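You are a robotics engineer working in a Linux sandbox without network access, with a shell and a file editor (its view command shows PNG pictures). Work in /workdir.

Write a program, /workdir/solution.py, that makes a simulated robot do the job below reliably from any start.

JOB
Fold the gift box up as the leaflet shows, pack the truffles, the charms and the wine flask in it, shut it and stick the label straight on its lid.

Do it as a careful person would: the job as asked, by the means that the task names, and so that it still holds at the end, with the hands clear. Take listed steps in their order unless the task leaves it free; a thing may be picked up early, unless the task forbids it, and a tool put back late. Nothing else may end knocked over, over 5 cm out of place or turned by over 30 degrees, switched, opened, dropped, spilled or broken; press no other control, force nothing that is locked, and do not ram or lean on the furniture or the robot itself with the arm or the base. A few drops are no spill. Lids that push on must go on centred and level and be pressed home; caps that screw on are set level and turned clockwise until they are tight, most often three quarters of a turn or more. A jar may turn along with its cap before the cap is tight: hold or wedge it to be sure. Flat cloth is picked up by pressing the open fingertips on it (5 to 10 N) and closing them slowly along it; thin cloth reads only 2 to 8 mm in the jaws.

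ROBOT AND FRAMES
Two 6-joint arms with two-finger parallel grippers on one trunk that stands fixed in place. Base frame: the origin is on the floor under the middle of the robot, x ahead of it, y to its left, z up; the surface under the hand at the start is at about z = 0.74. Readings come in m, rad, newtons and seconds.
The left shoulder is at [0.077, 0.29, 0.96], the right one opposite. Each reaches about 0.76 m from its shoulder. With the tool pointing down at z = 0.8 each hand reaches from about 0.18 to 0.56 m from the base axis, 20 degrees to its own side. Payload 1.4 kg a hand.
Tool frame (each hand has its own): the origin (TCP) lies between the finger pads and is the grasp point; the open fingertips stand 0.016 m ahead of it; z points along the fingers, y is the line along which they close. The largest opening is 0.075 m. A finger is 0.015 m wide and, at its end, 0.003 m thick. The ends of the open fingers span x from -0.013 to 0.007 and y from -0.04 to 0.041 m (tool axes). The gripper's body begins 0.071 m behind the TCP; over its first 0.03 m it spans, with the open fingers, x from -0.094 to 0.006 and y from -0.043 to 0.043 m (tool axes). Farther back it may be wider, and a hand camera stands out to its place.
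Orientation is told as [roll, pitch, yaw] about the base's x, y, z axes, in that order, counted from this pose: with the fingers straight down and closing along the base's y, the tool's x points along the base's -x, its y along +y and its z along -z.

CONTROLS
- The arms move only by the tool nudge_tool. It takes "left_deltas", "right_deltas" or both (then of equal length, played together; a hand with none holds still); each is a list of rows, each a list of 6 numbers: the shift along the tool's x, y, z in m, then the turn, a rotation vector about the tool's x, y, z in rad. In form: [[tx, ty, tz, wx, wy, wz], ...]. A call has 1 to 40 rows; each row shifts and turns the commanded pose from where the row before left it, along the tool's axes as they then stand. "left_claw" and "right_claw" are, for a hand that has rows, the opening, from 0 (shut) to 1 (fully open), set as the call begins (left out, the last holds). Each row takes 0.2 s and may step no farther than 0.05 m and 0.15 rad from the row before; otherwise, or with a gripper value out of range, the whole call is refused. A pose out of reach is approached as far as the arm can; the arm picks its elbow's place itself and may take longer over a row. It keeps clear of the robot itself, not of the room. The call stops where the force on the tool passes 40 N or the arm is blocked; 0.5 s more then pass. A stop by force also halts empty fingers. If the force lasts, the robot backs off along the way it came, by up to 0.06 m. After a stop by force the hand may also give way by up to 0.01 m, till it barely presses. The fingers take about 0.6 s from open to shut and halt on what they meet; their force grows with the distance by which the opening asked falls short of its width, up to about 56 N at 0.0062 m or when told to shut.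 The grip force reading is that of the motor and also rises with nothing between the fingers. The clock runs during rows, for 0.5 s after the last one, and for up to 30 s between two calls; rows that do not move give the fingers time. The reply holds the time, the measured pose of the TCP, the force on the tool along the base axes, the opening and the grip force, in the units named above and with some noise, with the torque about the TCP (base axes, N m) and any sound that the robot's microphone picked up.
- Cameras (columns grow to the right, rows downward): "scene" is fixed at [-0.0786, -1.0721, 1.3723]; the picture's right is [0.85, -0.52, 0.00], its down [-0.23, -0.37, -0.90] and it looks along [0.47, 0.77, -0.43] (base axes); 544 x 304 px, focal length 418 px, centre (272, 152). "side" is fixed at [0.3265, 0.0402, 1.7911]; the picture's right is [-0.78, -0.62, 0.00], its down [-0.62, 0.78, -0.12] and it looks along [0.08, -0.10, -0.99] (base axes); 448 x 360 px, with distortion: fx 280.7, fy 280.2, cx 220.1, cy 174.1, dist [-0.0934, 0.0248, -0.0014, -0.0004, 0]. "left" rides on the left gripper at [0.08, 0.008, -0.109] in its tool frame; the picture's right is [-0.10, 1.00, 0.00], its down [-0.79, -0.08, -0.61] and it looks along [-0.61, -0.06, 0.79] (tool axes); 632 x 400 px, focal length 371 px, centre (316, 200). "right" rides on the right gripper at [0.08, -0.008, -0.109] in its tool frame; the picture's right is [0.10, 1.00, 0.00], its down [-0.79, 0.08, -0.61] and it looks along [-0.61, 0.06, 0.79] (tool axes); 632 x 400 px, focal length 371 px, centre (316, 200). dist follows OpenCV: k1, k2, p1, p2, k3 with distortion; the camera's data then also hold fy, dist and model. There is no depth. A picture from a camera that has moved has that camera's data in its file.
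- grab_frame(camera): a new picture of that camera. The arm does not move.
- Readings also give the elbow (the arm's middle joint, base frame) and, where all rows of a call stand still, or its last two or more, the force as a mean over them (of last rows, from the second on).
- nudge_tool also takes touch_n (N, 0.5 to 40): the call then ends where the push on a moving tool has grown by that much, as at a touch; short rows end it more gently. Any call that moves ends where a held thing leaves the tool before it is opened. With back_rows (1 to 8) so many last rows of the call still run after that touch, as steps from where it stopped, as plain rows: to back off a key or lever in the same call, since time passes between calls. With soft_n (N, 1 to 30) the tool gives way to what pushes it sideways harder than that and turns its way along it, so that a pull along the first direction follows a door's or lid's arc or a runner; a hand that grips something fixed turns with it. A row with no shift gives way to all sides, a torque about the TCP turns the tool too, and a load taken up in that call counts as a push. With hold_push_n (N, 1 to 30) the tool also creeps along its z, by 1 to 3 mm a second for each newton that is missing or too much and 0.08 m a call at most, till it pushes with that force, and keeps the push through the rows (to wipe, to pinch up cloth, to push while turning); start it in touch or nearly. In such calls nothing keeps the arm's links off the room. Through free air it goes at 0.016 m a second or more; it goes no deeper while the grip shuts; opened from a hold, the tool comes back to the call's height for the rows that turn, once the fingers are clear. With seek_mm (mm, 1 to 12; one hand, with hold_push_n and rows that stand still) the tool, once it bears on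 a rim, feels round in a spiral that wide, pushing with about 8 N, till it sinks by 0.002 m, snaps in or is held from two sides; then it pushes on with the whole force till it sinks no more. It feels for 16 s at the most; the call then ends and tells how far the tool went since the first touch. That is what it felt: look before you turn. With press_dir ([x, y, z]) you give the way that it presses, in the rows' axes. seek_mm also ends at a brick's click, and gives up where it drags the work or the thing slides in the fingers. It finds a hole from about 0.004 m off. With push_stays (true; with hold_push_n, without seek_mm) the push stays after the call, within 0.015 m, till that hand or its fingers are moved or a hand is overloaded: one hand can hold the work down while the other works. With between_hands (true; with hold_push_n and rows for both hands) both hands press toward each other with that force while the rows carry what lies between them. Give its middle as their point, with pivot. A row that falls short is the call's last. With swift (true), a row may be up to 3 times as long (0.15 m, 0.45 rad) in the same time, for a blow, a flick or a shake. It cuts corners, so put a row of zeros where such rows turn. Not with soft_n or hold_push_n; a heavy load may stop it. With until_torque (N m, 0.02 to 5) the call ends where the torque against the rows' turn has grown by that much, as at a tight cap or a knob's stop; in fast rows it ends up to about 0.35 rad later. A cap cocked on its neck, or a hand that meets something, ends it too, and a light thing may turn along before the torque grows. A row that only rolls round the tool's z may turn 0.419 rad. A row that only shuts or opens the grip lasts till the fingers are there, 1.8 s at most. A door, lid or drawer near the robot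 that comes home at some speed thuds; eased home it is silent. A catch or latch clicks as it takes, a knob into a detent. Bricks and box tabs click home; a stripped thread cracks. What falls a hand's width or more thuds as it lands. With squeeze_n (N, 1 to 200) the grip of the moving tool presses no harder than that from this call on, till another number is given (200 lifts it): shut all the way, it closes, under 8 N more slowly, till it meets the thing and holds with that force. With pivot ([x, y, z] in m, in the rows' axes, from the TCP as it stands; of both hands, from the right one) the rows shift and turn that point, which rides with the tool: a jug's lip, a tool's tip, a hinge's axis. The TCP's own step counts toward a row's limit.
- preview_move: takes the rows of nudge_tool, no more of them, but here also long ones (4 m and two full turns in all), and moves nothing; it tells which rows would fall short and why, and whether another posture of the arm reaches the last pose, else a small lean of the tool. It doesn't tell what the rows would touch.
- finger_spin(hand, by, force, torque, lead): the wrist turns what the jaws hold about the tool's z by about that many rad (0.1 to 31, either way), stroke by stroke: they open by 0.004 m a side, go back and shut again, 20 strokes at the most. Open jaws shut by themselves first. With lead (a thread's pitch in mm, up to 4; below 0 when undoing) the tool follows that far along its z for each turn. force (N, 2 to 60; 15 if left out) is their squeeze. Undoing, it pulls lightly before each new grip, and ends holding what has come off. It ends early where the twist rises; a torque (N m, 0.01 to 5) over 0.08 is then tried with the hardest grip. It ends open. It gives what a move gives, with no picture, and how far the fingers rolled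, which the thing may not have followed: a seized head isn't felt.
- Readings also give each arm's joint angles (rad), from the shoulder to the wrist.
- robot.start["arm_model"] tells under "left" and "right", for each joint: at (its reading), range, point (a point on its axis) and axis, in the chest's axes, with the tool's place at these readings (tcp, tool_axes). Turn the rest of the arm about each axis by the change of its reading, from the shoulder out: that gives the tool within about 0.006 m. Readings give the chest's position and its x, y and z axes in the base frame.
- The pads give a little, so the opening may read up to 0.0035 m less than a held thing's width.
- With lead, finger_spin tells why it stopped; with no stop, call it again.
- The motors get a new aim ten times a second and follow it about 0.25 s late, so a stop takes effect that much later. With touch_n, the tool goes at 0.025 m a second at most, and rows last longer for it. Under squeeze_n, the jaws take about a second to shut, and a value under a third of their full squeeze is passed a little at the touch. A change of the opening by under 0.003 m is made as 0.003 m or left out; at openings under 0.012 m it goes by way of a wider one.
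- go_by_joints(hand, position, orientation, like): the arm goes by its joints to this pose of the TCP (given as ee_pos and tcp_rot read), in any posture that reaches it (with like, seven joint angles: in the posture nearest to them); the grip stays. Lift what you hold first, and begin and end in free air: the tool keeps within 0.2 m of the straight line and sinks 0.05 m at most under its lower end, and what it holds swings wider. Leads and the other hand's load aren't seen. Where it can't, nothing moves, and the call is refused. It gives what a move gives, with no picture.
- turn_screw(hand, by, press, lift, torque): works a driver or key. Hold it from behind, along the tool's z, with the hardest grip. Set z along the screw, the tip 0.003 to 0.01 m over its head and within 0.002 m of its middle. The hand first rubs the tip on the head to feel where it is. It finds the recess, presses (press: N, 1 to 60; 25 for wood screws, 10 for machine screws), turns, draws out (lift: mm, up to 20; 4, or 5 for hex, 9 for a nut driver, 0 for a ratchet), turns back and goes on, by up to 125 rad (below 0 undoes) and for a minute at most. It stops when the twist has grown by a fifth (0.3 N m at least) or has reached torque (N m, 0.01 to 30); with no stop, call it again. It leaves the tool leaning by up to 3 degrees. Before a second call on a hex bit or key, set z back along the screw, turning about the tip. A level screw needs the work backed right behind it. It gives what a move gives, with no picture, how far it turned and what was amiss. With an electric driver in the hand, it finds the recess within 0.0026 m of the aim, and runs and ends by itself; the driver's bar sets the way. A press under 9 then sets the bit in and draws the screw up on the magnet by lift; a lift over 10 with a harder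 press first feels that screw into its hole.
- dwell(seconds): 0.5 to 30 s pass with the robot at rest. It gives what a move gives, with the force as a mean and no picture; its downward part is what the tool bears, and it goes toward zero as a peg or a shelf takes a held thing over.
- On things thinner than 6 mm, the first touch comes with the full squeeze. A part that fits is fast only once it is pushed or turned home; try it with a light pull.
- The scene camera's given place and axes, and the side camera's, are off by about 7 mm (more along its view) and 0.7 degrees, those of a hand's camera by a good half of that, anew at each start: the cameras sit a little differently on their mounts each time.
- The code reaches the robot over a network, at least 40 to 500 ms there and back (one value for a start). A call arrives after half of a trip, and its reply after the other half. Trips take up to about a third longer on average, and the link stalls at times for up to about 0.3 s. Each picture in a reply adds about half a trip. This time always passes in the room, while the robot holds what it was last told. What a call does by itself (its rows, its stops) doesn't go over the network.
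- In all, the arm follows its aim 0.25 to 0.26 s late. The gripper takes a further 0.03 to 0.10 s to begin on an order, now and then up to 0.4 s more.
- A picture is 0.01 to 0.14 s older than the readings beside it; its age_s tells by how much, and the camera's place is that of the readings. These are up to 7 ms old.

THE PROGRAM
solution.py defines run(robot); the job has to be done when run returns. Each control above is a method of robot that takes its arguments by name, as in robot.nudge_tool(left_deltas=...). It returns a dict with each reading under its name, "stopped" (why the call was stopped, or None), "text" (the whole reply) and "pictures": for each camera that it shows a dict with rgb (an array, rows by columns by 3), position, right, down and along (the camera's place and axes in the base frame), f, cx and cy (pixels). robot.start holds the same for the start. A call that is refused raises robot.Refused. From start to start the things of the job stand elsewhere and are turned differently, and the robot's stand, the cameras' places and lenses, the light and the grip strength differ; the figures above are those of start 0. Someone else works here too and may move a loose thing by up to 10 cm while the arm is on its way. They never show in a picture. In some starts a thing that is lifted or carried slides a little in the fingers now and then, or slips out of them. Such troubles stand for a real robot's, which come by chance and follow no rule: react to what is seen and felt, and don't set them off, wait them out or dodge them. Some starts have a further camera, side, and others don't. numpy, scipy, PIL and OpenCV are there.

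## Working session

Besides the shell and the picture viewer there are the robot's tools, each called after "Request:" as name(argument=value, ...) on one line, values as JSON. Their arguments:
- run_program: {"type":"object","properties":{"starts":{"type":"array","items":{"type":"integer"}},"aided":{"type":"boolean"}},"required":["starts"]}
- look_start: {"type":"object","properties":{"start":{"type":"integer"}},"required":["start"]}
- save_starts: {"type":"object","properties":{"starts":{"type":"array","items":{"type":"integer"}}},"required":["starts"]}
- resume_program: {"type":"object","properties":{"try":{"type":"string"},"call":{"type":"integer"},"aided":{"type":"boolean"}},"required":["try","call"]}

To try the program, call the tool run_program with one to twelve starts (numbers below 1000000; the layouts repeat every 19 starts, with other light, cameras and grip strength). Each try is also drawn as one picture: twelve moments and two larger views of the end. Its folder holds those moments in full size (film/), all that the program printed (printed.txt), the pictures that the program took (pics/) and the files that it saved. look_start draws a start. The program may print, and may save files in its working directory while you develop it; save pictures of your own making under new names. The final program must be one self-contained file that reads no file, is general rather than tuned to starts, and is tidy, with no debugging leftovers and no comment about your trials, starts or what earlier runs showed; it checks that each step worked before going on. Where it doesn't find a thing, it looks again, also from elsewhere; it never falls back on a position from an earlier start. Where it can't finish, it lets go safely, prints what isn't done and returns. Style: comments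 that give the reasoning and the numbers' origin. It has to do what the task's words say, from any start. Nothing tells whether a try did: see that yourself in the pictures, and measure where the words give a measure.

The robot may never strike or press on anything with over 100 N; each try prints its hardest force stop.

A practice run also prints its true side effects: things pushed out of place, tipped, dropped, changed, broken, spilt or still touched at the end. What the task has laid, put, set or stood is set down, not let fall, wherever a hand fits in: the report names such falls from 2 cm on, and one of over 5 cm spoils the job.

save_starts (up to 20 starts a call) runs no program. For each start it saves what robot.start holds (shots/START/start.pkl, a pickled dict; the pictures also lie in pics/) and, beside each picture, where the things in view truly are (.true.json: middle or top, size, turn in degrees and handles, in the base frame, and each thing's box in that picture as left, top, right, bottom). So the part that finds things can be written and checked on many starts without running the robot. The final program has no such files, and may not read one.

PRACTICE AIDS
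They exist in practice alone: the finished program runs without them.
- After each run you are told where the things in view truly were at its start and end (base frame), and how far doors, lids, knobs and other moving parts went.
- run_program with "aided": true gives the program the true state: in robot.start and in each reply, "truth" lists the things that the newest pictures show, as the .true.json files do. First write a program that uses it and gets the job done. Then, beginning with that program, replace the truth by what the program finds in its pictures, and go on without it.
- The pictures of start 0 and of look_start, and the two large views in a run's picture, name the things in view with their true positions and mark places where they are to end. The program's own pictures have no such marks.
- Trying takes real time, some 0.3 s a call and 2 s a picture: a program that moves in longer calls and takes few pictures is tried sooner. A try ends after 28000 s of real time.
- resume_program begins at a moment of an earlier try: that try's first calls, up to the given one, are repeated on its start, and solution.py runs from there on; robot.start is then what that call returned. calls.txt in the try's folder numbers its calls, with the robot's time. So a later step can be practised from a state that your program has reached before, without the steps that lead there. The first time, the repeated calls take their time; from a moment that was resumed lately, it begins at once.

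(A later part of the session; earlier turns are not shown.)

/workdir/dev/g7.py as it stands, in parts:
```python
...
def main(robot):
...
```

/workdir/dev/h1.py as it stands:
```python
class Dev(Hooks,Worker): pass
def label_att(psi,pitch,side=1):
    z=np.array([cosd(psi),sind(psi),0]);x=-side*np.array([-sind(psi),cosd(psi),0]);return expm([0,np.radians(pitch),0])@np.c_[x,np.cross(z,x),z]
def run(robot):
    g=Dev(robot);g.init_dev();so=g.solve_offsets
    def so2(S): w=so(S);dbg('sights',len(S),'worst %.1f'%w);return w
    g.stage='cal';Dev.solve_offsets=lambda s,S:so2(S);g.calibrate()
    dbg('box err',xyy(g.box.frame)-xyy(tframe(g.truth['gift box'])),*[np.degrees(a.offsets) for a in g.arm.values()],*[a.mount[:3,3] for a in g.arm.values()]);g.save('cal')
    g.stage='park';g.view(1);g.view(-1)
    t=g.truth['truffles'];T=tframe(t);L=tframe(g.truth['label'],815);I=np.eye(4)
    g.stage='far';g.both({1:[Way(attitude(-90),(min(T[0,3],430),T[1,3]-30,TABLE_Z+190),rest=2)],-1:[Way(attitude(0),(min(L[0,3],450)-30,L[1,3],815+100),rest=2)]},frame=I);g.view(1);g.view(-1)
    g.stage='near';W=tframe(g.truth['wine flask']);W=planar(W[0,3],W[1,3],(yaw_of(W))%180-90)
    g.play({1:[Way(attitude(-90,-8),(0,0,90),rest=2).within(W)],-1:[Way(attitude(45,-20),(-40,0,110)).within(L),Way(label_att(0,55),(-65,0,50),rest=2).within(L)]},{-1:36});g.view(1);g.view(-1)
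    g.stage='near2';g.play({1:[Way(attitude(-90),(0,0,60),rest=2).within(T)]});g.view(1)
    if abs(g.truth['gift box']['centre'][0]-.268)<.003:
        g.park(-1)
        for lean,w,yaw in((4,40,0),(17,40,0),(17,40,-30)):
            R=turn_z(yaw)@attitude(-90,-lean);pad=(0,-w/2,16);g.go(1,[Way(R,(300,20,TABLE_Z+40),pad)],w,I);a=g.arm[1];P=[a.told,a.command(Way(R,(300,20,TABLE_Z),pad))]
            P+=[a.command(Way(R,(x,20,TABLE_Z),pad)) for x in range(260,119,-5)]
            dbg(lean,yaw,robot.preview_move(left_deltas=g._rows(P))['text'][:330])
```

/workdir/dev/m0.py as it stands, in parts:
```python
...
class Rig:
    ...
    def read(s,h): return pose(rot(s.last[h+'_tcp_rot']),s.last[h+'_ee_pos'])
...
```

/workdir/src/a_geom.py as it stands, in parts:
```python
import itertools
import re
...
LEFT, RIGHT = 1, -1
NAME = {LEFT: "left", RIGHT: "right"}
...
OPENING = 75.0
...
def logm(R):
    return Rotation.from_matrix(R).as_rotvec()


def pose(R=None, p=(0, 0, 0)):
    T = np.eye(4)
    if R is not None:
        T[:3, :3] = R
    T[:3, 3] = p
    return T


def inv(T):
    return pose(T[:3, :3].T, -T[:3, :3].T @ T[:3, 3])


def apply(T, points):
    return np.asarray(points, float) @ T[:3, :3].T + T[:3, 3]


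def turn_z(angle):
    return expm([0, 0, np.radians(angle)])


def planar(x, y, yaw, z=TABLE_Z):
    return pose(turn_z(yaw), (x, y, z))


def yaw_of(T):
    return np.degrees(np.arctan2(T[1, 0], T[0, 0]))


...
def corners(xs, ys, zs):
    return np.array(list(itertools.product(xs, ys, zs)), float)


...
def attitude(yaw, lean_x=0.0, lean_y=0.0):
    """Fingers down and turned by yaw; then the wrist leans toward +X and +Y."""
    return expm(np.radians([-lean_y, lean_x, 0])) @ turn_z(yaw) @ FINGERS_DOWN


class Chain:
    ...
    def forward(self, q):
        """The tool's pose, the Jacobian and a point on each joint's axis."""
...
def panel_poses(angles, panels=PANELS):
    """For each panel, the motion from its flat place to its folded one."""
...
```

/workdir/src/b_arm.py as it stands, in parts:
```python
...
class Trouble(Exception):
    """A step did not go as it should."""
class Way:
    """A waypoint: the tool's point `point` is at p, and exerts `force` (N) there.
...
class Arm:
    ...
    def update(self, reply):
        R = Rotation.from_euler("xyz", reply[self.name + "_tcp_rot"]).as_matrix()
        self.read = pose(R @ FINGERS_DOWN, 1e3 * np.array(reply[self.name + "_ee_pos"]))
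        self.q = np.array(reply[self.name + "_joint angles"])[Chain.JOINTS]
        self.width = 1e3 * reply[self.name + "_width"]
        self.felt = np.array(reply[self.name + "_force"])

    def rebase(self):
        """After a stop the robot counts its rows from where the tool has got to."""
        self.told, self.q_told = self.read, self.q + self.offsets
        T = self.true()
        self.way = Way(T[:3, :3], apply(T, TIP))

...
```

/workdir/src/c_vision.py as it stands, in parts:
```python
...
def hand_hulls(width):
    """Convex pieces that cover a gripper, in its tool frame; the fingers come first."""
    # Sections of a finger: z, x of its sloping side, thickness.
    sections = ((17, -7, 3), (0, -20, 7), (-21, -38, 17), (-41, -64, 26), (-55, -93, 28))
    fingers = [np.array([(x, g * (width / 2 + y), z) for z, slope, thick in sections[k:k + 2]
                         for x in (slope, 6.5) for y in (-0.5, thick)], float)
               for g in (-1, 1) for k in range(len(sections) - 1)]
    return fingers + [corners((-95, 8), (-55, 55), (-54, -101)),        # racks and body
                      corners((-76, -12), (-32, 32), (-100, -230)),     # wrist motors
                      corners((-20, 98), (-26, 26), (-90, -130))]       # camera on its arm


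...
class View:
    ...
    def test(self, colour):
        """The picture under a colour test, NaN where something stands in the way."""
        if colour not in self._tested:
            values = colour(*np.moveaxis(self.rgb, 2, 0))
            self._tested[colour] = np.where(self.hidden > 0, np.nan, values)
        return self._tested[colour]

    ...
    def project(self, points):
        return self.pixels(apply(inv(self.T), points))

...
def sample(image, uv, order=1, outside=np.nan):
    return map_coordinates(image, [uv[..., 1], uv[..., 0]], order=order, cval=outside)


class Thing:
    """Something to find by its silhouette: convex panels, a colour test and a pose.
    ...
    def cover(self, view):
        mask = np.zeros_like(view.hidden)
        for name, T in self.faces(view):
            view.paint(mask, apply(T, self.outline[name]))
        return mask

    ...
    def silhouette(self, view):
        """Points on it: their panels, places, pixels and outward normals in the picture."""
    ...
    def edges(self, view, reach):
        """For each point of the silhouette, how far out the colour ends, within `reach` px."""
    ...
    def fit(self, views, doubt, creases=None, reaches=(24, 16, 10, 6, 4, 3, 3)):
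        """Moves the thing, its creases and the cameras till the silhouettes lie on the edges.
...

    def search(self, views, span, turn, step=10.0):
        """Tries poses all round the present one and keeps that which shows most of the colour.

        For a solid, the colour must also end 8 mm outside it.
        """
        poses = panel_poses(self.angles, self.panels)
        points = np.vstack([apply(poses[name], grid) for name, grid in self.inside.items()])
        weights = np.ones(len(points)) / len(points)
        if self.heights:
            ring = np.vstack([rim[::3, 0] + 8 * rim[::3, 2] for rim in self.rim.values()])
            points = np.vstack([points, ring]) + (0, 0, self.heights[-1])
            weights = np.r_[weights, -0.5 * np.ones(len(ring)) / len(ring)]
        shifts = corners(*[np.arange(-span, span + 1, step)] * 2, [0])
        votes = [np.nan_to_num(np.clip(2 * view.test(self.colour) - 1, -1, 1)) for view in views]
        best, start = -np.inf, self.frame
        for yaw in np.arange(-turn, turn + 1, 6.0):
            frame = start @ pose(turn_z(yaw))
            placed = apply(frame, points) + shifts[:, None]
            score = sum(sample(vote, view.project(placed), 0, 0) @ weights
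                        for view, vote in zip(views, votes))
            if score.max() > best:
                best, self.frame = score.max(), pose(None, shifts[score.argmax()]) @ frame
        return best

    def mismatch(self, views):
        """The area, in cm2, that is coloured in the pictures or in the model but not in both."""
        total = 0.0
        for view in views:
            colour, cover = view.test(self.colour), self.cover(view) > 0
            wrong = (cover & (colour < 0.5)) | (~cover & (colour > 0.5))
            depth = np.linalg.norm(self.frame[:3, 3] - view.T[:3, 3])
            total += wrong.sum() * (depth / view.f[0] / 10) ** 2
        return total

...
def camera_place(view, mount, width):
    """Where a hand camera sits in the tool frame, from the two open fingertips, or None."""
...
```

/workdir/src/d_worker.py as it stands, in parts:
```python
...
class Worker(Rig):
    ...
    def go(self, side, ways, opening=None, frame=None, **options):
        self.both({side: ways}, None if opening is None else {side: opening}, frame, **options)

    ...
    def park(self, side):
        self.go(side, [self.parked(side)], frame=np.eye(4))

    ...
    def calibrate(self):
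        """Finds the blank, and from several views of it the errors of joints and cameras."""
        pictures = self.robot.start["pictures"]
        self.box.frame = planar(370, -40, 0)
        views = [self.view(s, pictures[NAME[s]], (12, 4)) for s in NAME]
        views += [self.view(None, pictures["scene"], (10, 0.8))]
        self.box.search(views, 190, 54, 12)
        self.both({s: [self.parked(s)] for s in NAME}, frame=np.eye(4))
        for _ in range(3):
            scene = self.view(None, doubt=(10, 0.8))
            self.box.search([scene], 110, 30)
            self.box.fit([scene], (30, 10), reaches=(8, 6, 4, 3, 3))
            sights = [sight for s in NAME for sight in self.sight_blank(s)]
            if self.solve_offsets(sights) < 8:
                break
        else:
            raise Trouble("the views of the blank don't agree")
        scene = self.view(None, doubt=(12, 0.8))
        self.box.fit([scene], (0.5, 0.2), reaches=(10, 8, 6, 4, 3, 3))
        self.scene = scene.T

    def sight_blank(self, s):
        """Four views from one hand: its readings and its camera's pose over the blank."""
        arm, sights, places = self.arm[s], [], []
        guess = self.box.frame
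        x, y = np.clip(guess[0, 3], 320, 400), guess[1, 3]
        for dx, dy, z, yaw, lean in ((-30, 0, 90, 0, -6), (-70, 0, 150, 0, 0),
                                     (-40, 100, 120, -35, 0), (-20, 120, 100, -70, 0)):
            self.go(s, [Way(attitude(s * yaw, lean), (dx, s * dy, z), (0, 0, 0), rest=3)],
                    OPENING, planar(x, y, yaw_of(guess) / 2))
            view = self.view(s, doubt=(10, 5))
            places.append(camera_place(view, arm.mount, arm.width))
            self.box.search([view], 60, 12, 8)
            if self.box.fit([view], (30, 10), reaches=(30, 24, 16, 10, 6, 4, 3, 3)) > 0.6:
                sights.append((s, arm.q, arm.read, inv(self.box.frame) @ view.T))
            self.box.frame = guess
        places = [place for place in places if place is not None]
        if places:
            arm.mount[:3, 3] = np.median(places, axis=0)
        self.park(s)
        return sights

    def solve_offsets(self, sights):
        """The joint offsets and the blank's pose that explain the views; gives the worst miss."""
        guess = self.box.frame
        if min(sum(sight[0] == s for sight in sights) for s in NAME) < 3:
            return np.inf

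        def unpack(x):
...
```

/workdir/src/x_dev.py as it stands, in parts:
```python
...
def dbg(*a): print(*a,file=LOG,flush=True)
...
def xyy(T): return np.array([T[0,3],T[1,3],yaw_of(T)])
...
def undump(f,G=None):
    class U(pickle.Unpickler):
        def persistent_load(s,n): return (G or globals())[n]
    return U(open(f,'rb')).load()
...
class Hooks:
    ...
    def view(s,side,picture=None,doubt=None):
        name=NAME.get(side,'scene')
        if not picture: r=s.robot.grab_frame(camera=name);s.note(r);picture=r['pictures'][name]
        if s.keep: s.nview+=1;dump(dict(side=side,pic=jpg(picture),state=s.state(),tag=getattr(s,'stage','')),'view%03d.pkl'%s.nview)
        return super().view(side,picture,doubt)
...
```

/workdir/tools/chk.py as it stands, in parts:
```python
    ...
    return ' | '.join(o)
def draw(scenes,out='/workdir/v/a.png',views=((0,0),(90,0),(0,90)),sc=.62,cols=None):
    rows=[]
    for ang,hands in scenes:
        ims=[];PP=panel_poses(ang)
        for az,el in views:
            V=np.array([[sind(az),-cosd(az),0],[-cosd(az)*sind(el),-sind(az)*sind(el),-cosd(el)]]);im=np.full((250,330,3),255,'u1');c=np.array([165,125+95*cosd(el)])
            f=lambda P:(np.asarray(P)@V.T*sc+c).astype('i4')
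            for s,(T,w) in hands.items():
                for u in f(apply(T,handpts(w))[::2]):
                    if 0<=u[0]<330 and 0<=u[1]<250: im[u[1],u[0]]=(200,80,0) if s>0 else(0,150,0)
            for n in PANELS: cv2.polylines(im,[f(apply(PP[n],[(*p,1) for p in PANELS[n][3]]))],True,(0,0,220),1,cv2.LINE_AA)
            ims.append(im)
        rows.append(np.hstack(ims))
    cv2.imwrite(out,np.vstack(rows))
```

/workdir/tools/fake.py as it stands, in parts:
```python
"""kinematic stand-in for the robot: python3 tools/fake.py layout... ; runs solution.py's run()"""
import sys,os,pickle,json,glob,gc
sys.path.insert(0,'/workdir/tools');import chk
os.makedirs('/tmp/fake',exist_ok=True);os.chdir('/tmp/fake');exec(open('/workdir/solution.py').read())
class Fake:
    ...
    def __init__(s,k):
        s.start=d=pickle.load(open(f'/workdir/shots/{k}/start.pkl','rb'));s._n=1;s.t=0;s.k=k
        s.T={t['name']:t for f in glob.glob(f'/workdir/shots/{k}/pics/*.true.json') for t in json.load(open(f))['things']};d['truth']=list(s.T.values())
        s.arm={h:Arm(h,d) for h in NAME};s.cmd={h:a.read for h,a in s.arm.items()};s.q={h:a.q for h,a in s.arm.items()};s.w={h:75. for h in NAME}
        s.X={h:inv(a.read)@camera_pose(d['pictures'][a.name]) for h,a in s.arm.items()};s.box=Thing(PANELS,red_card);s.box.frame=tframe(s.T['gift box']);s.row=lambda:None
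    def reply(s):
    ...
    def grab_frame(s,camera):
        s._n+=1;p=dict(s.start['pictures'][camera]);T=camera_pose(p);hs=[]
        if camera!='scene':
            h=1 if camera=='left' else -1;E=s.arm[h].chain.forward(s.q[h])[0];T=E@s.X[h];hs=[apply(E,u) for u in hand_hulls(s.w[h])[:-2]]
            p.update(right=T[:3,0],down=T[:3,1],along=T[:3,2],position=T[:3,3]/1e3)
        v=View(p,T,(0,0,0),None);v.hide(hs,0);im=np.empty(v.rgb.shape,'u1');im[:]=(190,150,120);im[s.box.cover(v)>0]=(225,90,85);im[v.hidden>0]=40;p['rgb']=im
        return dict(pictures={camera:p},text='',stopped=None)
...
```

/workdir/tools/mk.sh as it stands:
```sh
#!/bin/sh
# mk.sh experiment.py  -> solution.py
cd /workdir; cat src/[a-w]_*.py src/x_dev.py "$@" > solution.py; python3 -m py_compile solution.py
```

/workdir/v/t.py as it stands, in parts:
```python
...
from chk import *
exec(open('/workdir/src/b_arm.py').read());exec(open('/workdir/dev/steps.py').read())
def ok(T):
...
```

Request:
run_program(starts=[19,29,36], aided=true)

```text
start 19: the program ran to its end; ended at 40 s after 31 calls; force stops 0; side effects: none; picture: runs/074_start19/film.png
truly, at the start (base frame, m): gift box middle [0.431, -0.088, 0.741], turned -102.0 degrees; truffles middle [0.476, 0.268, 0.753], turned -105.0 degrees; gift box inside top [0.435, -0.089, 0.743], turned -102.0 degrees; charms middle [0.394, 0.29, 0.753], turned -105.0 degrees; wine flask middle [0.558, 0.246, 0.755], turned -15.0 degrees; label middle [0.502, -0.408, 0.815], turned -110.0 degrees; gift box front wall middle [0.341, -0.069, 0.741], turned to 0.0 degrees (shut 90.0, open 0.0); gift box right front ear middle [0.319, -0.182, 0.741], turned to -0.0 degrees (shut 90.0, open 0.0); gift box left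 front ear middle [0.366, 0.043, 0.741], turned to -0.0 degrees (shut 90.0, open 0.0); gift box left inner wall middle [0.474, 0.114, 0.741], turned to 0.0 degrees (shut 90.0, open 0.0); gift box right outer wall middle [0.404, -0.214, 0.741], turned to -0.0 degrees (shut 90.0, open 0.0); gift tray middle [0.476, 0.268, 0.746], turned -105.0 degrees; gift box left wall top middle [0.466, 0.076, 0.741], turned to 0.0 degrees (shut 90.0, open 0.0); gift box right wall top middle [0.396, -0.252, 0.741], turned to 0.0 degrees (shut 90.0, open 0.0); gift box left outer wall middle [0.458, 0.038, 0.741], turned to -0.0 degrees (shut 90.0, open 0.0); gift box right inner wall middle [0.388, -0.29, 0.741], turned to 0.0 degrees (shut 90.0, open 0.0)
truly, at the end (base frame, m): gift box middle [0.431, -0.088, 0.741], turned -102.0 degrees; truffles middle [0.476, 0.268, 0.753], turned -105.0 degrees; gift box inside top [0.435, -0.089, 0.743], turned -102.0 degrees; charms middle [0.394, 0.29, 0.753], turned -105.0 degrees; wine flask middle [0.558, 0.246, 0.755], turned -15.0 degrees; label middle [0.502, -0.408, 0.815], turned -110.0 degrees; gift tray middle [0.476, 0.268, 0.746], turned -105.0 degrees; label feeder middle [0.542, -0.423, 0.777], turned -110.0 degrees; gift box left inner wall middle [0.474, 0.114, 0.741], turned to 0.0 degrees (shut 90.0, open 0.0); gift box right inner wall middle [0.388, -0.29, 0.741], turned to 0.0 degrees (shut 90.0, open 0.0); gift box right wall top middle [0.396, -0.252, 0.741], turned to 0.0 degrees (shut 90.0, open 0.0); gift box left wall top middle [0.466, 0.076, 0.741], turned to 0.0 degrees (shut 90.0, open 0.0); gift box right outer wall middle [0.404, -0.214, 0.741], turned to -0.0 degrees (shut 90.0, open 0.0); gift box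 right back ear middle [0.496, -0.219, 0.741], turned to 0.0 degrees (shut 90.0, open 0.0); gift box left outer wall middle [0.458, 0.038, 0.741], turned to -0.0 degrees (shut 90.0, open 0.0); gift box right lid wing middle [0.587, -0.232, 0.741], turned to 0.0 degrees (shut 90.0, open 0.0)
truly, parts that move: gift box front wall turns from 90 (shut) to 0 (open) degrees: 0 at the start, 0 to 0 on the way, 0 at the end; gift box right front ear turns from 90 (shut) to 0 (open) degrees: -0 at the start, -0 to -0 on the way, -0 at the end; gift box left front ear turns from 90 (shut) to 0 (open) degrees: -0 at the start, -0 to -0 on the way, -0 at the end; gift box left inner wall turns from 90 (shut) to 0 (open) degrees: 0 at the start, 0 to 0 on the way, 0 at the end; gift box right outer wall turns from 90 (shut) to 0 (open) degrees: -0 at the start, -0 to -0 on the way, -0 at the end; gift box left wall top turns from 90 (shut) to 0 (open) degrees: 0 at the start, 0 to 0 on the way, 0 at the end; gift box right wall top turns from 90 (shut) to 0 (open) degrees: 0 at the start, 0 to 0 on the way, 0 at the end; gift box left outer wall turns from 90 (shut) to 0 (open) degrees: -0 at the start, -0 to -0 on the way, -0 at the end

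start 29: the program crashed; ended at 77 s after 58 calls; force stops 0; side effects: none; picture: runs/074_start29/film.png
truly, at the start (base frame, m): gift box middle [0.268, -0.056, 0.741], turned -101.0 degrees; truffles middle [0.369, 0.296, 0.753], turned -98.0 degrees; gift box inside top [0.272, -0.057, 0.743], turned -101.0 degrees; charms middle [0.285, 0.308, 0.753], turned -98.0 degrees; wine flask middle [0.453, 0.283, 0.755], turned -8.0 degrees; label middle [0.306, -0.456, 0.815], turned -85.0 degrees; gift box back wall middle [0.359, -0.074, 0.741], turned to -0.0 degrees (shut 90.0, open 0.0); gift box right back ear middle [0.335, -0.187, 0.741], turned to 0.0 degrees (shut 90.0, open 0.0); gift box right outer wall middle [0.243, -0.183, 0.741], turned to -0.0 degrees (shut 90.0, open 0.0); gift box lid middle [0.447, -0.092, 0.741], turned to -0.0 degrees (shut 90.0, open 0.0); gift box left inner wall middle [0.308, 0.146, 0.741], turned to 0.0 degrees (shut 90.0, open 0.0); gift box right lid wing middle [0.426, -0.198, 0.741], turned to 0.0 degrees (shut 90.0, open 0.0); gift box right wall top middle [0.236, -0.221, 0.741], turned to 0.0 degrees (shut 90.0, open 0.0); gift tray middle [0.369, 0.296, 0.746], turned -98.0 degrees; gift box left wall top middle [0.301, 0.108, 0.741], turned to 0.0 degrees (shut 90.0, open 0.0); gift box front wall middle [0.178, -0.039, 0.741], turned to 0.0 degrees (shut 90.0, open 0.0)
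truly, at the end (base frame, m): gift box middle [0.268, -0.056, 0.741], turned -101.0 degrees; truffles middle [0.369, 0.296, 0.753], turned -98.0 degrees; gift box inside top [0.272, -0.057, 0.743], turned -101.0 degrees; charms middle [0.285, 0.308, 0.753], turned -98.0 degrees; wine flask middle [0.453, 0.283, 0.755], turned -8.0 degrees; label middle [0.306, -0.456, 0.815], turned -85.0 degrees; gift tray middle [0.369, 0.296, 0.746], turned -98.0 degrees; label feeder middle [0.348, -0.453, 0.777], turned -85.0 degrees; gift box right inner wall middle [0.228, -0.259, 0.741], turned to 0.0 degrees (shut 90.0, open 0.0); gift box right wall top middle [0.236, -0.221, 0.741], turned to 0.0 degrees (shut 90.0, open 0.0); gift box right back ear middle [0.335, -0.187, 0.741], turned to 0.0 degrees (shut 90.0, open 0.0); gift box right outer wall middle [0.243, -0.183, 0.741], turned to -0.0 degrees (shut 90.0, open 0.0); gift box right lid wing middle [0.426, -0.198, 0.741], turned to 0.0 degrees (shut 90.0, open 0.0); gift box left inner wall middle [0.308, 0.146, 0.741], turned to 0.0 degrees (shut 90.0, open 0.0); gift box left wall top middle [0.301, 0.108, 0.741], turned to 0.0 degrees (shut 90.0, open 0.0); gift box right front ear middle [0.157, -0.152, 0.741], turned to -0.0 degrees (shut 90.0, open 0.0)
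truly, parts that move: gift box back wall turns from 90 (shut) to 0 (open) degrees: -0 at the start, -0 to -0 on the way, -0 at the end; gift box right back ear turns from 90 (shut) to 0 (open) degrees: 0 at the start, 0 to 0 on the way, 0 at the end; gift box right outer wall turns from 90 (shut) to 0 (open) degrees: -0 at the start, -0 to -0 on the way, -0 at the end; gift box lid turns from 90 (shut) to 0 (open) degrees: -0 at the start, -0 to -0 on the way, -0 at the end; gift box left inner wall turns from 90 (shut) to 0 (open) degrees: 0 at the start, 0 to 0 on the way, 0 at the end; gift box right lid wing turns from 90 (shut) to 0 (open) degrees: 0 at the start, 0 to 0 on the way, 0 at the end; gift box right wall top turns from 90 (shut) to 0 (open) degrees: 0 at the start, 0 to 0 on the way, 0 at the end; gift box left wall top turns from 90 (shut) to 0 (open) degrees: 0 at the start, 0 to 0 on the way, 0 at the end
Traceback (most recent call last):
  File "solution.py", line 877, in run
    g.stage='cal';Dev.solve_offsets=lambda s,S:so2(S);g.calibrate()
                                                      ~~~~~~~~~~~^^
  File "solution.py", line 770, in calibrate
    raise Trouble("the views of the blank don't agree")
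<run_path>.Trouble: the views of the blank don't agree

start 36: the program ran to its end; ended at 41 s after 31 calls; force stops 0; side effects: none; picture: runs/074_start36/film.png
truly, at the start (base frame, m): gift box middle [0.463, -0.119, 0.741], turned -99.0 degrees; truffles middle [0.468, 0.218, 0.753], turned -67.0 degrees; gift box inside top [0.467, -0.12, 0.743], turned -99.0 degrees; charms middle [0.39, 0.184, 0.753], turned -67.0 degrees; wine flask middle [0.547, 0.251, 0.755], turned 23.0 degrees; label middle [0.402, -0.514, 0.815], turned -127.0 degrees; gift box left front ear middle [0.391, 0.009, 0.741], turned to -0.0 degrees (shut 90.0, open 0.0); gift box right front ear middle [0.355, -0.219, 0.741], turned to -0.0 degrees (shut 90.0, open 0.0); gift box front wall middle [0.372, -0.105, 0.741], turned to 0.0 degrees (shut 90.0, open 0.0); gift tray middle [0.468, 0.218, 0.746], turned -67.0 degrees; gift box left inner wall middle [0.495, 0.085, 0.741], turned to 0.0 degrees (shut 90.0, open 0.0); gift box left wall top middle [0.489, 0.047, 0.741], turned to 0.0 degrees (shut 90.0, open 0.0); gift box left outer wall middle [0.483, 0.008, 0.741], turned to -0.0 degrees (shut 90.0, open 0.0); gift box right outer wall middle [0.443, -0.247, 0.741], turned to -0.0 degrees (shut 90.0, open 0.0); gift box right wall top middle [0.437, -0.285, 0.741], turned to 0.0 degrees (shut 90.0, open 0.0); gift box right inner wall middle [0.431, -0.323, 0.741], turned to 0.0 degrees (shut 90.0, open 0.0)
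truly, at the end (base frame, m): gift box middle [0.463, -0.119, 0.741], turned -99.0 degrees; truffles middle [0.468, 0.218, 0.753], turned -67.0 degrees; gift box inside top [0.467, -0.12, 0.743], turned -99.0 degrees; charms middle [0.39, 0.184, 0.753], turned -67.0 degrees; wine flask middle [0.547, 0.251, 0.755], turned 23.0 degrees; label middle [0.402, -0.514, 0.815], turned -127.0 degrees; gift tray middle [0.468, 0.218, 0.746], turned -67.0 degrees; gift box left inner wall middle [0.495, 0.085, 0.741], turned to 0.0 degrees (shut 90.0, open 0.0); label feeder middle [0.436, -0.539, 0.777], turned -127.0 degrees; gift box left wall top middle [0.489, 0.047, 0.741], turned to 0.0 degrees (shut 90.0, open 0.0); gift box right inner wall middle [0.431, -0.323, 0.741], turned to 0.0 degrees (shut 90.0, open 0.0); gift box left outer wall middle [0.483, 0.008, 0.741], turned to -0.0 degrees (shut 90.0, open 0.0); gift box left front ear middle [0.391, 0.009, 0.741], turned to -0.0 degrees (shut 90.0, open 0.0); gift box right wall top middle [0.437, -0.285, 0.741], turned to 0.0 degrees (shut 90.0, open 0.0); gift box left back ear middle [0.57, -0.019, 0.741], turned to 0.0 degrees (shut 90.0, open 0.0); gift box right outer wall middle [0.443, -0.247, 0.741], turned to -0.0 degrees (shut 90.0, open 0.0)
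truly, parts that move: gift box left front ear turns from 90 (shut) to 0 (open) degrees: -0 at the start, -0 to -0 on the way, -0 at the end; gift box right front ear turns from 90 (shut) to 0 (open) degrees: -0 at the start, -0 to -0 on the way, -0 at the end; gift box front wall turns from 90 (shut) to 0 (open) degrees: 0 at the start, 0 to 0 on the way, 0 at the end; gift box left inner wall turns from 90 (shut) to 0 (open) degrees: 0 at the start, 0 to 0 on the way, 0 at the end; gift box left wall top turns from 90 (shut) to 0 (open) degrees: 0 at the start, 0 to 0 on the way, 0 at the end; gift box left outer wall turns from 90 (shut) to 0 (open) degrees: -0 at the start, -0 to -0 on the way, -0 at the end; gift box right outer wall turns from 90 (shut) to 0 (open) degrees: -0 at the start, -0 to -0 on the way, -0 at the end; gift box right wall top turns from 90 (shut) to 0 (open) degrees: 0 at the start, 0 to 0 on the way, 0 at the end
```

```bash
cd /workdir; for d in $(ls -d runs/*|tail -3); do echo $d; cut -c1-420 $d/dbg.txt; done
```

```text
runs/074_start19
sights 8 worst 3.3
box err [-2.9 -2.7 -1.2] [ 0.9  1.8 -2.5  1.2  2.2 -0.5] [ 0.5 -0.0  0.4  0.2  1.5  4.1] [  79.7    6.5 -110.9] [  78.9   -9.1 -114.8]
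SAVED cal call 21 t=30
runs/074_start29
sights 5 worst inf
sights 6 worst inf
sights 6 worst inf
runs/074_start36
sights 8 worst 2.8
box err [-2.5 -1.8 -0.7] [ 0.1  2.3 -3.1  2.4  1.9  0.6] [ 1.4 -1.2  1.6 -1.7  2.1 -0.0] [  85.6    7.8 -113.0] [  77.5  -10.4 -105.6]
SAVED cal call 21 t=30
```

```bash
cd /workdir && cat > tools/off.py <<'E'
"""offline access to saved views: from off import *"""
import sys,os,glob,json,time
os.makedirs('/tmp/fake',exist_ok=True);os.chdir('/tmp/fake')
exec(''.join(open(f).read() for f in sorted(glob.glob('/workdir/src/[a-x]_*.py'))));os.chdir('/workdir')
def load(run,n):
    d=undump(glob.glob(f'/workdir/runs/{run}*')[0]+'/view%03d.pkl'%n,globals());C=globals().get('Job',Worker)
    class O(C):
        tang=Hooks.tang;ttext=Hooks.ttext
    g=O.__new__(O);g.__dict__.update(d['state']);g.pic=dict(d['pic'],rgb=cv2.imdecode(d['pic']['rgb'],1));g.side=d['side'];g.tag=d['tag'];return g
def overlay(v,things,text='',sc=.6,reach=3):
    im=np.clip(v.rgb,0,255).astype('u1')[...,::-1].copy();im[v.hidden>0]//=2;im=cv2.resize(im,None,fx=sc,fy=sc,interpolation=cv2.INTER_AREA if sc<1 else cv2.INTER_CUBIC)
    for t in things:
        _,P,n,e,ok=t.edges(v,reach)
        for u,o in zip(((v.project(P)+.5)*sc).astype(int),ok):
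            if 0<=u[0]<im.shape[1] and 0<=u[1]<im.shape[0]: im[u[1]:u[1]+2,u[0]:u[0]+2]=(0,255,0) if o else(255,255,0)
    cv2.putText(im,text,(3,14),0,.45,(0,0,0),3);cv2.putText(im,text,(3,14),0,.45,(0,255,255),1);return im
def sheet(ims,cols=4,out='/workdir/v/a.png'):
    h=max(i.shape[0] for i in ims);w=max(i.shape[1] for i in ims);ims=[np.pad(i,((0,h-i.shape[0]),(0,w-i.shape[1]),(0,0))) for i in ims];ims+=[ims[0]*0]*(-len(ims)%cols)
    cv2.imwrite(out,np.vstack([np.hstack(ims[i:i+cols]) for i in range(0,len(ims),cols)]))
E
cat > v/t3.py <<'E'
import sys;sys.path.insert(0,'/workdir/tools')
from off import *
ims=[]
for n in range(5,13):
    g=load('074_start29',n);v=g.view(g.side,g.pic,(10,5));g.box.search([v],60,12,8);a=xyy(g.box.frame);q=g.box.fit([v],(30,10),reaches=(30,24,16,10,6,4,3,3));ims.append(overlay(v,[g.box],'%d %.2f %s'%(n,q,a),.5))
sheet(ims)
E
python3 v/t3.py
```

```text
(no output)
```

View /workdir/v/a.png

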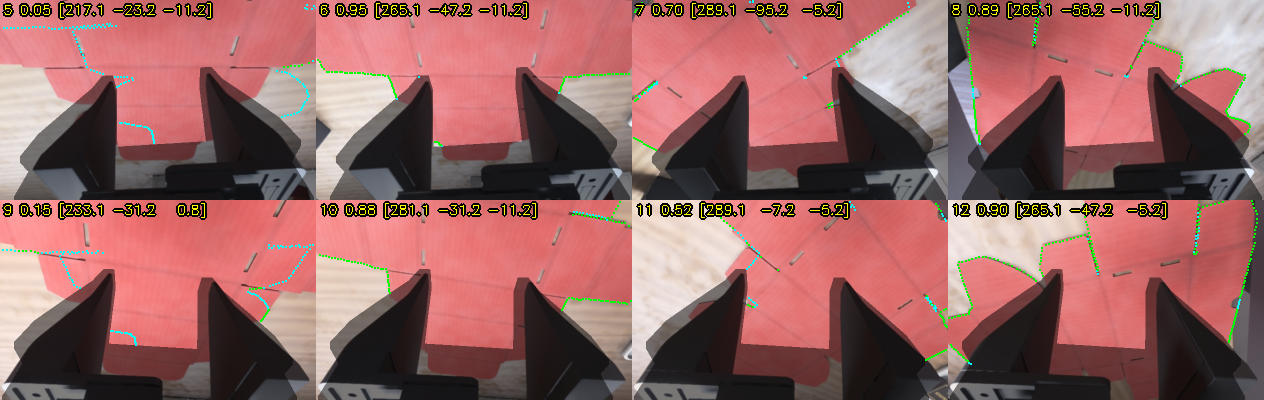

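```bash
cd /workdir && python3 - <<'E'
s=open('src/c_vision.py').read()
a=s.index('    def search(self');b=s.index('    def mismatch(self')
s=s[:a]+'''    def search(self, views, span, turn, step=10.0):
        """Tries poses all round the present one, and keeps that which fits the colours best.

        The colour must show on the thing and not just outside its silhouette.
        """
        poses = panel_poses(self.angles, self.panels)
        lift = (0, 0, self.heights[-1] if self.heights else 0)
        inside = np.vstack([apply(poses[name], grid) for name, grid in self.inside.items()]) + lift
        ring = np.vstack([apply(poses[name], rim[::4, 0] + step * rim[::4, 2])
                          for name, rim in self.rim.items()]) + lift
        probes = []
        for view in views:
            wide = copy.copy(view)      # takes in what may come into view at other poses
            wide.f = view.f / 2
            free = ring[sample(self.cover(wide), wide.project(apply(self.frame, ring)), 0, 1) == 0]
            weights = np.r_[np.full(len(inside), 1 / len(inside)),
                            np.full(len(free), -0.7 / max(len(free), 20))]
            votes = np.nan_to_num(np.clip(2 * view.test(self.colour) - 1, -1, 1))
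            probes.append((view, votes, np.vstack([inside, free]), weights))
        shifts = corners(*[np.arange(-span, span + 1, step)] * 2, [0])
        best, start = -np.inf, self.frame
        for yaw in np.arange(-turn, turn + 1, 6.0):
            frame = start @ pose(turn_z(yaw))
            score = sum(sample(votes, view.project(apply(frame, points) + shifts[:, None]), 0, 0)
                        @ weights for view, votes, points, weights in probes)
            if score.max() > best:
                best, self.frame = score.max(), pose(None, shifts[score.argmax()]) @ frame
        return best

'''+s[b:]
s=s.replace("corners((-95, 8), (-55, 55), (-54, -101))","corners((-95, 5), (-55, 55), (-57, -101))")
s=s.replace("""    fingers = [np.array([(x, g * (width / 2 + y), z) for z, slope, thick in sections[k:k + 2]
                         for x in (slope, 6.5) for y in (-0.5, thick)], float)""","""    fingers = [np.array([(x, g * (width / 2 + y), z) for z, slope, thick in sections[k:k + 2]
                         for x, y in ((slope, 0), (slope, 0.7 * thick), (6, 0), (6, thick))], float)""")
s=s.replace("((17, -7, 3), (0, -20, 7), (-21, -38, 17), (-41, -64, 26), (-55, -93, 28))","((16, -6, 3), (0, -19, 6), (-21, -37, 17), (-41, -63, 25), (-55, -92, 26))")
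open('src/c_vision.py','w').write(s)
s=open('src/a_geom.py').read().replace("import itertools","import copy\nimport itertools");open('src/a_geom.py','w').write(s)
s=open('src/d_worker.py').read()
a=s.index("        x, y = np.clip(guess[0, 3], 320, 400)");b=s.index("            view = self.view(s, doubt=(10, 5))")
s=s[:a]+'''        frame = planar(np.clip(guess[0, 3], 290, 400), guess[1, 3], yaw_of(guess) / 2)
        for x, y, z, yaw, lean_x, lean_y in (
                (-40, 0, 170, 0, 15, 0), (-55, 110, 120, -10, 12, 30),
                (-20, 120, 100, -70, 0, 0), (0, 150, 130, -95, 0, 12)):
            R = attitude(s * yaw, lean_x, s * lean_y)
            self.go(s, [Way(R, (x, s * y, z), (0, 0, 0), rest=3)], OPENING, frame)
'''+s[b:]
open('src/d_worker.py','w').write(s)
s=open('tools/fake.py').read()
s=s.replace("E=s.arm[h].chain.forward(s.q[h])[0];T=E@s.X[h]","E=s.arm[h].chain.forward(s.q[h]+s.off[h])[0];T=E@s.X[h]").replace("s.row=lambda:None","s.row=lambda:None;s.off={h:np.random.RandomState(k+50+h*20).randn(6)*.028 for h in NAME}")
open('tools/fake.py','w').write(s)
s=open('dev/h1.py').read()
s=s.replace("class Dev(Hooks,Worker): pass","class Dev(Hooks,Worker):\n    def solve_offsets(s,S): w=super().solve_offsets(S);dbg('sights',len(S),'worst %.1f'%w);return w").replace(""";so=g.solve_offsets
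    def so2(S): w=so(S);dbg('sights',len(S),'worst %.1f'%w);return w""","").replace("Dev.solve_offsets=lambda s,S:so2(S);","").replace("def run(robot):","def run(robot):\n    try: main(robot)\n    except Trouble as e: dbg('TROUBLE',e)\ndef main(robot):")
open('dev/h1.py','w').write(s)
E
tools/mk.sh dev/h1.py; python3 tools/fake.py $(seq 0 18) | grep -v 'SAVED\|t=\| ok' | cut -c1-30 | paste - - - - 
```

```text
sights 8 worst 0.7	box err [-1.6 -0.6 -0.3] [ 1.6	sights 8 worst 0.6	box err [-0.5 -0.0 -0.2] [-0.6
sights 8 worst 0.9	box err [-0.7  0.8  0.4] [ 0.5	sights 5 worst inf	sights 5 worst inf
sights 5 worst inf	TROUBLE the views of the blank	sights 5 worst inf	sights 4 worst inf
sights 4 worst inf	TROUBLE the views of the blank	sights 5 worst inf	sights 4 worst inf
sights 4 worst inf	TROUBLE the views of the blank	sights 8 worst 1.1	box err [-0.8 -0.2 -0.2] [ 1.6
sights 8 worst 1.3	box err [ 0.1 -0.4  0.3] [ 0.5	sights 8 worst 0.4	box err [-0.0 -1.2 -0.2] [ 0.3
sights 8 worst 0.5	box err [-1.5 -1.9 -0.1] [-5.0	sights 8 worst 1.1	box err [ 0.7 -0.6 -0.3] [ 3.0
sights 8 worst 1.2	box err [ 0.1  0.0 -0.2] [-2.2	sights 8 worst 1.0	box err [ 0.9 -1.7 -0.5] [ 1.3
sights 5 worst inf	sights 4 worst inf	sights 4 worst inf	TROUBLE the views of the blank
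sights 8 worst 0.9	box err [ 0.4 -0.5 -0.2] [-0.2	sights 4 worst inf	sights 4 worst inf
sights 4 worst inf	TROUBLE the views of the blank	sights 8 worst 1.0	box err [ 0.2 -0.4 -0.0] [-0.9
sights 5 worst inf	sights 4 worst inf	sights 4 worst inf	TROUBLE the views of the blank
sights 4 worst inf	sights 4 worst inf	sights 4 worst inf	TROUBLE the views of the blank
			
```

```bash
cd /workdir && cat > v/t4.py <<'E'
import sys;sys.path.insert(0,'/workdir/tools')
from fake import *
import off
ims=[];f0=Thing.fit
def fit(s,views,*a,**k):
    p=xyy(s.frame);q=f0(s,views,*a,**k)
    if len(ims)<9: ims.append(off.overlay(views[0],[s],'%.2f %s'%(q,p),.5))
    return q
Thing.fit=fit;Hooks.keep=False;r=Fake(3);print(np.degrees(r.off[1]),np.degrees(r.off[-1]));run(r);off.sheet(ims[1:])
E
python3 v/t4.py
```

```text
[ 0.9  3.4  3.9  0.4 -2.4 -0.1] [-0.5 -2.6 -2.5 -0.9 -0.3  0.4]
```

View /workdir/v/a.png

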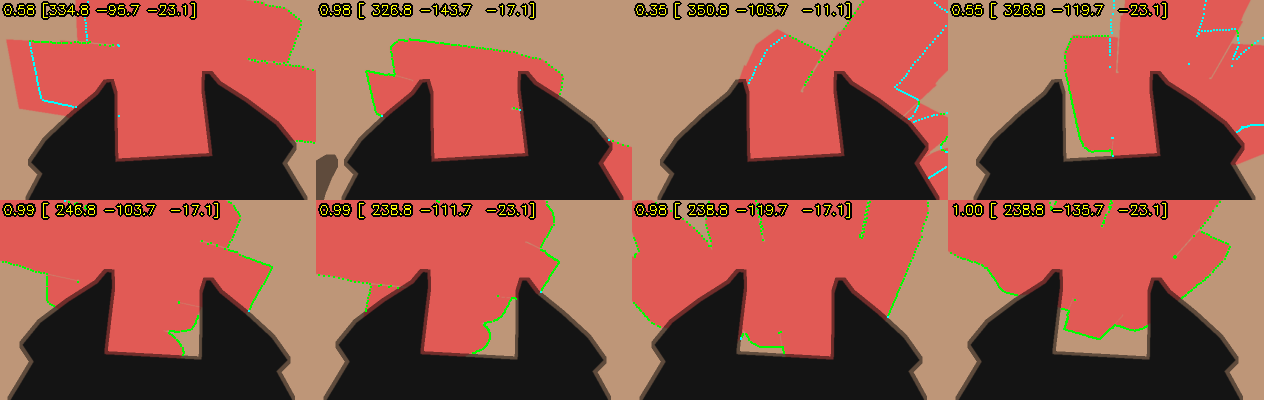

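```bash
cd /workdir && python3 - <<'E'
s=open('src/d_worker.py').read()
a=s.index("        for _ in range(3):\n            scene = self.view(None, doubt=(10, 0.8))")
s=s[:a]+'''        for _ in range(3):
            scene = self.view(None, doubt=(10, 0.8))
            self.box.search([scene], 110, 30)
            self.box.fit([scene], (30, 10), reaches=(8, 6, 4, 3, 3))
            guess, sights = self.box.frame, []
            for s in NAME:
                self.sight_blank(s, guess, sights)
            enough = all(sum(sight[0] == s for sight in sights) >= 3 for s in NAME)
            if enough and self.solve_offsets(guess, sights) < 7:
                break
        else:
            raise Trouble("the views of the blank don't agree")
        scene = self.view(None, doubt=(12, 0.8))
        self.box.fit([scene], (0.5, 0.2), reaches=(10, 8, 6, 4, 3, 3))
        self.scene = scene.T

    def sight_blank(self, s, guess, sights):
        """Adds four views from one hand: its readings and its camera's pose over the blank."""
        arm, places = self.arm[s], []
        frame = planar(np.clip(guess[0, 3], 290, 400), guess[1, 3], yaw_of(guess) / 2)
        for x, y, z, yaw, lean_x, lean_y in (
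                (-30, 110, 190, -60, 8, 0), (-30, 0, 170, 0, 10, 0), (-35, 110, 110, -10, 5, 25),
                (-10, 130, 100, -85, 0, 0)):
            R = attitude(s * yaw, lean_x, s * lean_y)
            self.go(s, [Way(R, (x, s * y, z), (0, 0, 0), rest=3)], OPENING, frame)
            view, known = self.view(s, doubt=(15, 5)), self.box.frame
            places.append(camera_place(view, arm.mount, arm.width))
            for span in (70, 40, 40):
                self.box.search([view], span, 12)
                if self.box.fit([view], (30, 10), reaches=(45, 35, 25, 16, 10, 6, 4, 3, 3)) > 0.8:
                    sights.append((s, arm.q, arm.read, inv(self.box.frame) @ view.T))
                    self.solve_offsets(guess, sights)
                    break
            else:
                self.box.frame = known
        places = [place for place in places if place is not None]
        if places:
            arm.mount[:3, 3] = np.median(places, axis=0)
        self.park(s)

    def solve_offsets(self, guess, sights):
        """The joint offsets and the blank's pose that explain the views; gives the worst miss."""

        def unpack(x):
            offsets = {LEFT: np.radians(x[:6]), RIGHT: np.radians(x[6:12])}
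            return offsets, pose(None, (*x[12:14], 0)) @ guess @ pose(turn_z(x[14]))

        def misses(x):
            offsets, blank = unpack(x)
            rows = []
            for s, q, read, camera in sights:
                chain, mount = self.arm[s].chain, self.arm[s].mount
                E = (inv(blank @ camera @ inv(mount)) @ chain.forward(q + offsets[s])[0]
                     @ inv(chain.forward(q)[0]) @ read)
                rows.append(np.r_[E[:3, 3], np.degrees(logm(E[:3, :3])) / 0.45])
            return np.array(rows)

        # Offsets are of some 1.7 degrees; the scene camera places the blank within 10 mm.
        prior = np.r_[[1.7] * 12, 10, 10, 1.0]
        x = least_squares(lambda x: np.r_[misses(x).ravel(), x / prior], np.zeros(15)).x
        offsets, self.box.frame = unpack(x)
        for s, arm in self.arm.items():
            arm.offsets = offsets[s]
            arm.rebase(arm.told)
        return np.abs(misses(x)).max()
'''
open('src/d_worker.py','w').write(s)
s=open('src/b_arm.py').read()
s=s.replace('''    def rebase(self):
        """After a stop the robot counts its rows from where the tool has got to."""
        self.told, self.q_told = self.read, self.q + self.offsets
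''','''    def rebase(self, told=None):
        """Plans on from where the tool is. After a stop the robot counts its rows from there."""
        self.told, self.q_told = self.read if told is None else told, self.q + self.offsets
''')
open('src/b_arm.py','w').write(s)
s=open('dev/h1.py').read()
s=s.replace("def solve_offsets(s,S): w=super().solve_offsets(S);dbg('sights',len(S),'worst %.1f'%w);return w","def solve_offsets(s,G,S): w=super().solve_offsets(G,S);s.ww=getattr(s,'ww',[])+[round(w)];return w").replace("dbg('box err',","dbg(g.ww,'box err',").replace("round(w)]","int(round(w))]")
open('dev/h1.py','w').write(s)
E
tools/mk.sh dev/h1.py; time python3 tools/fake.py $(seq 0 18) | grep -v 'SAVED\|t=\| ok' | cut -c1-55 | paste - - 
```

```text
[0, 1, 1, 1, 1, 1, 1, 1, 1] box err [-1.4 -0.4 -0.2] [ 	[0, 0, 1, 1, 1, 1, 1, 1, 1] box err [ 0.1 -0.4 -0.1] [-
[0, 1, 1, 1, 1, 1, 1, 1, 1] box err [-0.8  1.1  0.5] [ 	[0, 0, 0, 0, 0, 0, 1, 1] box err [ 0.0 -0.6 -0.2] [ 1.1
[0, 1, 1, 1, 0, 1, 1, 1, 1] box err [-1.1 -0.8 -0.3] [ 	[0, 1, 1, 1, 1, 1, 1, 1, 1] box err [ 0.0 -0.6  0.1] [-
[0, 1, 1, 1, 1, 1, 1, 1, 1] box err [-0.5 -1.1 -0.2] [ 	[0, 1, 1, 1, 1, 1, 1, 1, 1] box err [1.1 0.1 0.4] [ 0.3
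[0, 0, 0, 0, 0, 0, 0, 0, 0] box err [ 1.1 -1.0 -0.2] [ 	[0, 0, 1, 1, 1, 1, 1, 1, 1] box err [-1.5 -1.6 -0.0] [-
[0, 1, 1, 1, 1, 1, 1, 1, 1] box err [ 0.6 -0.3 -0.4] [ 	[0, 1, 1, 1, 1, 1, 1, 1, 1] box err [ 0.5  0.0 -0.3] [-
[0, 1, 1, 1, 1, 1, 1, 1, 1] box err [ 2.1 -1.6 -0.4] [ 	[0, 1, 1, 1, 1, 1, 1, 1, 1] box err [ 2.0 -0.9 -0.4] [ 
[0, 1, 1, 1, 1, 1, 1, 1, 1] box err [ 1.0 -0.6 -0.2] [-	[0, 1, 1, 2, 2, 2, 2, 2, 2] box err [-0.9  0.6 -0.1] [ 
[0, 1, 1, 1, 1, 1, 1, 1, 1] box err [ 0.2 -0.7 -0.0] [-	[0, 0, 0, 0, 0, 1, 1, 0, 0] box err [-0.8 -0.1  0.0] [ 
[0, 1, 1, 1, 1, 1, 1, 1, 1] box err [ 1.0 -0.3 -0.3] [0	
real	2m58.608s
user	2m40.270s
sys	0m7.679s
```

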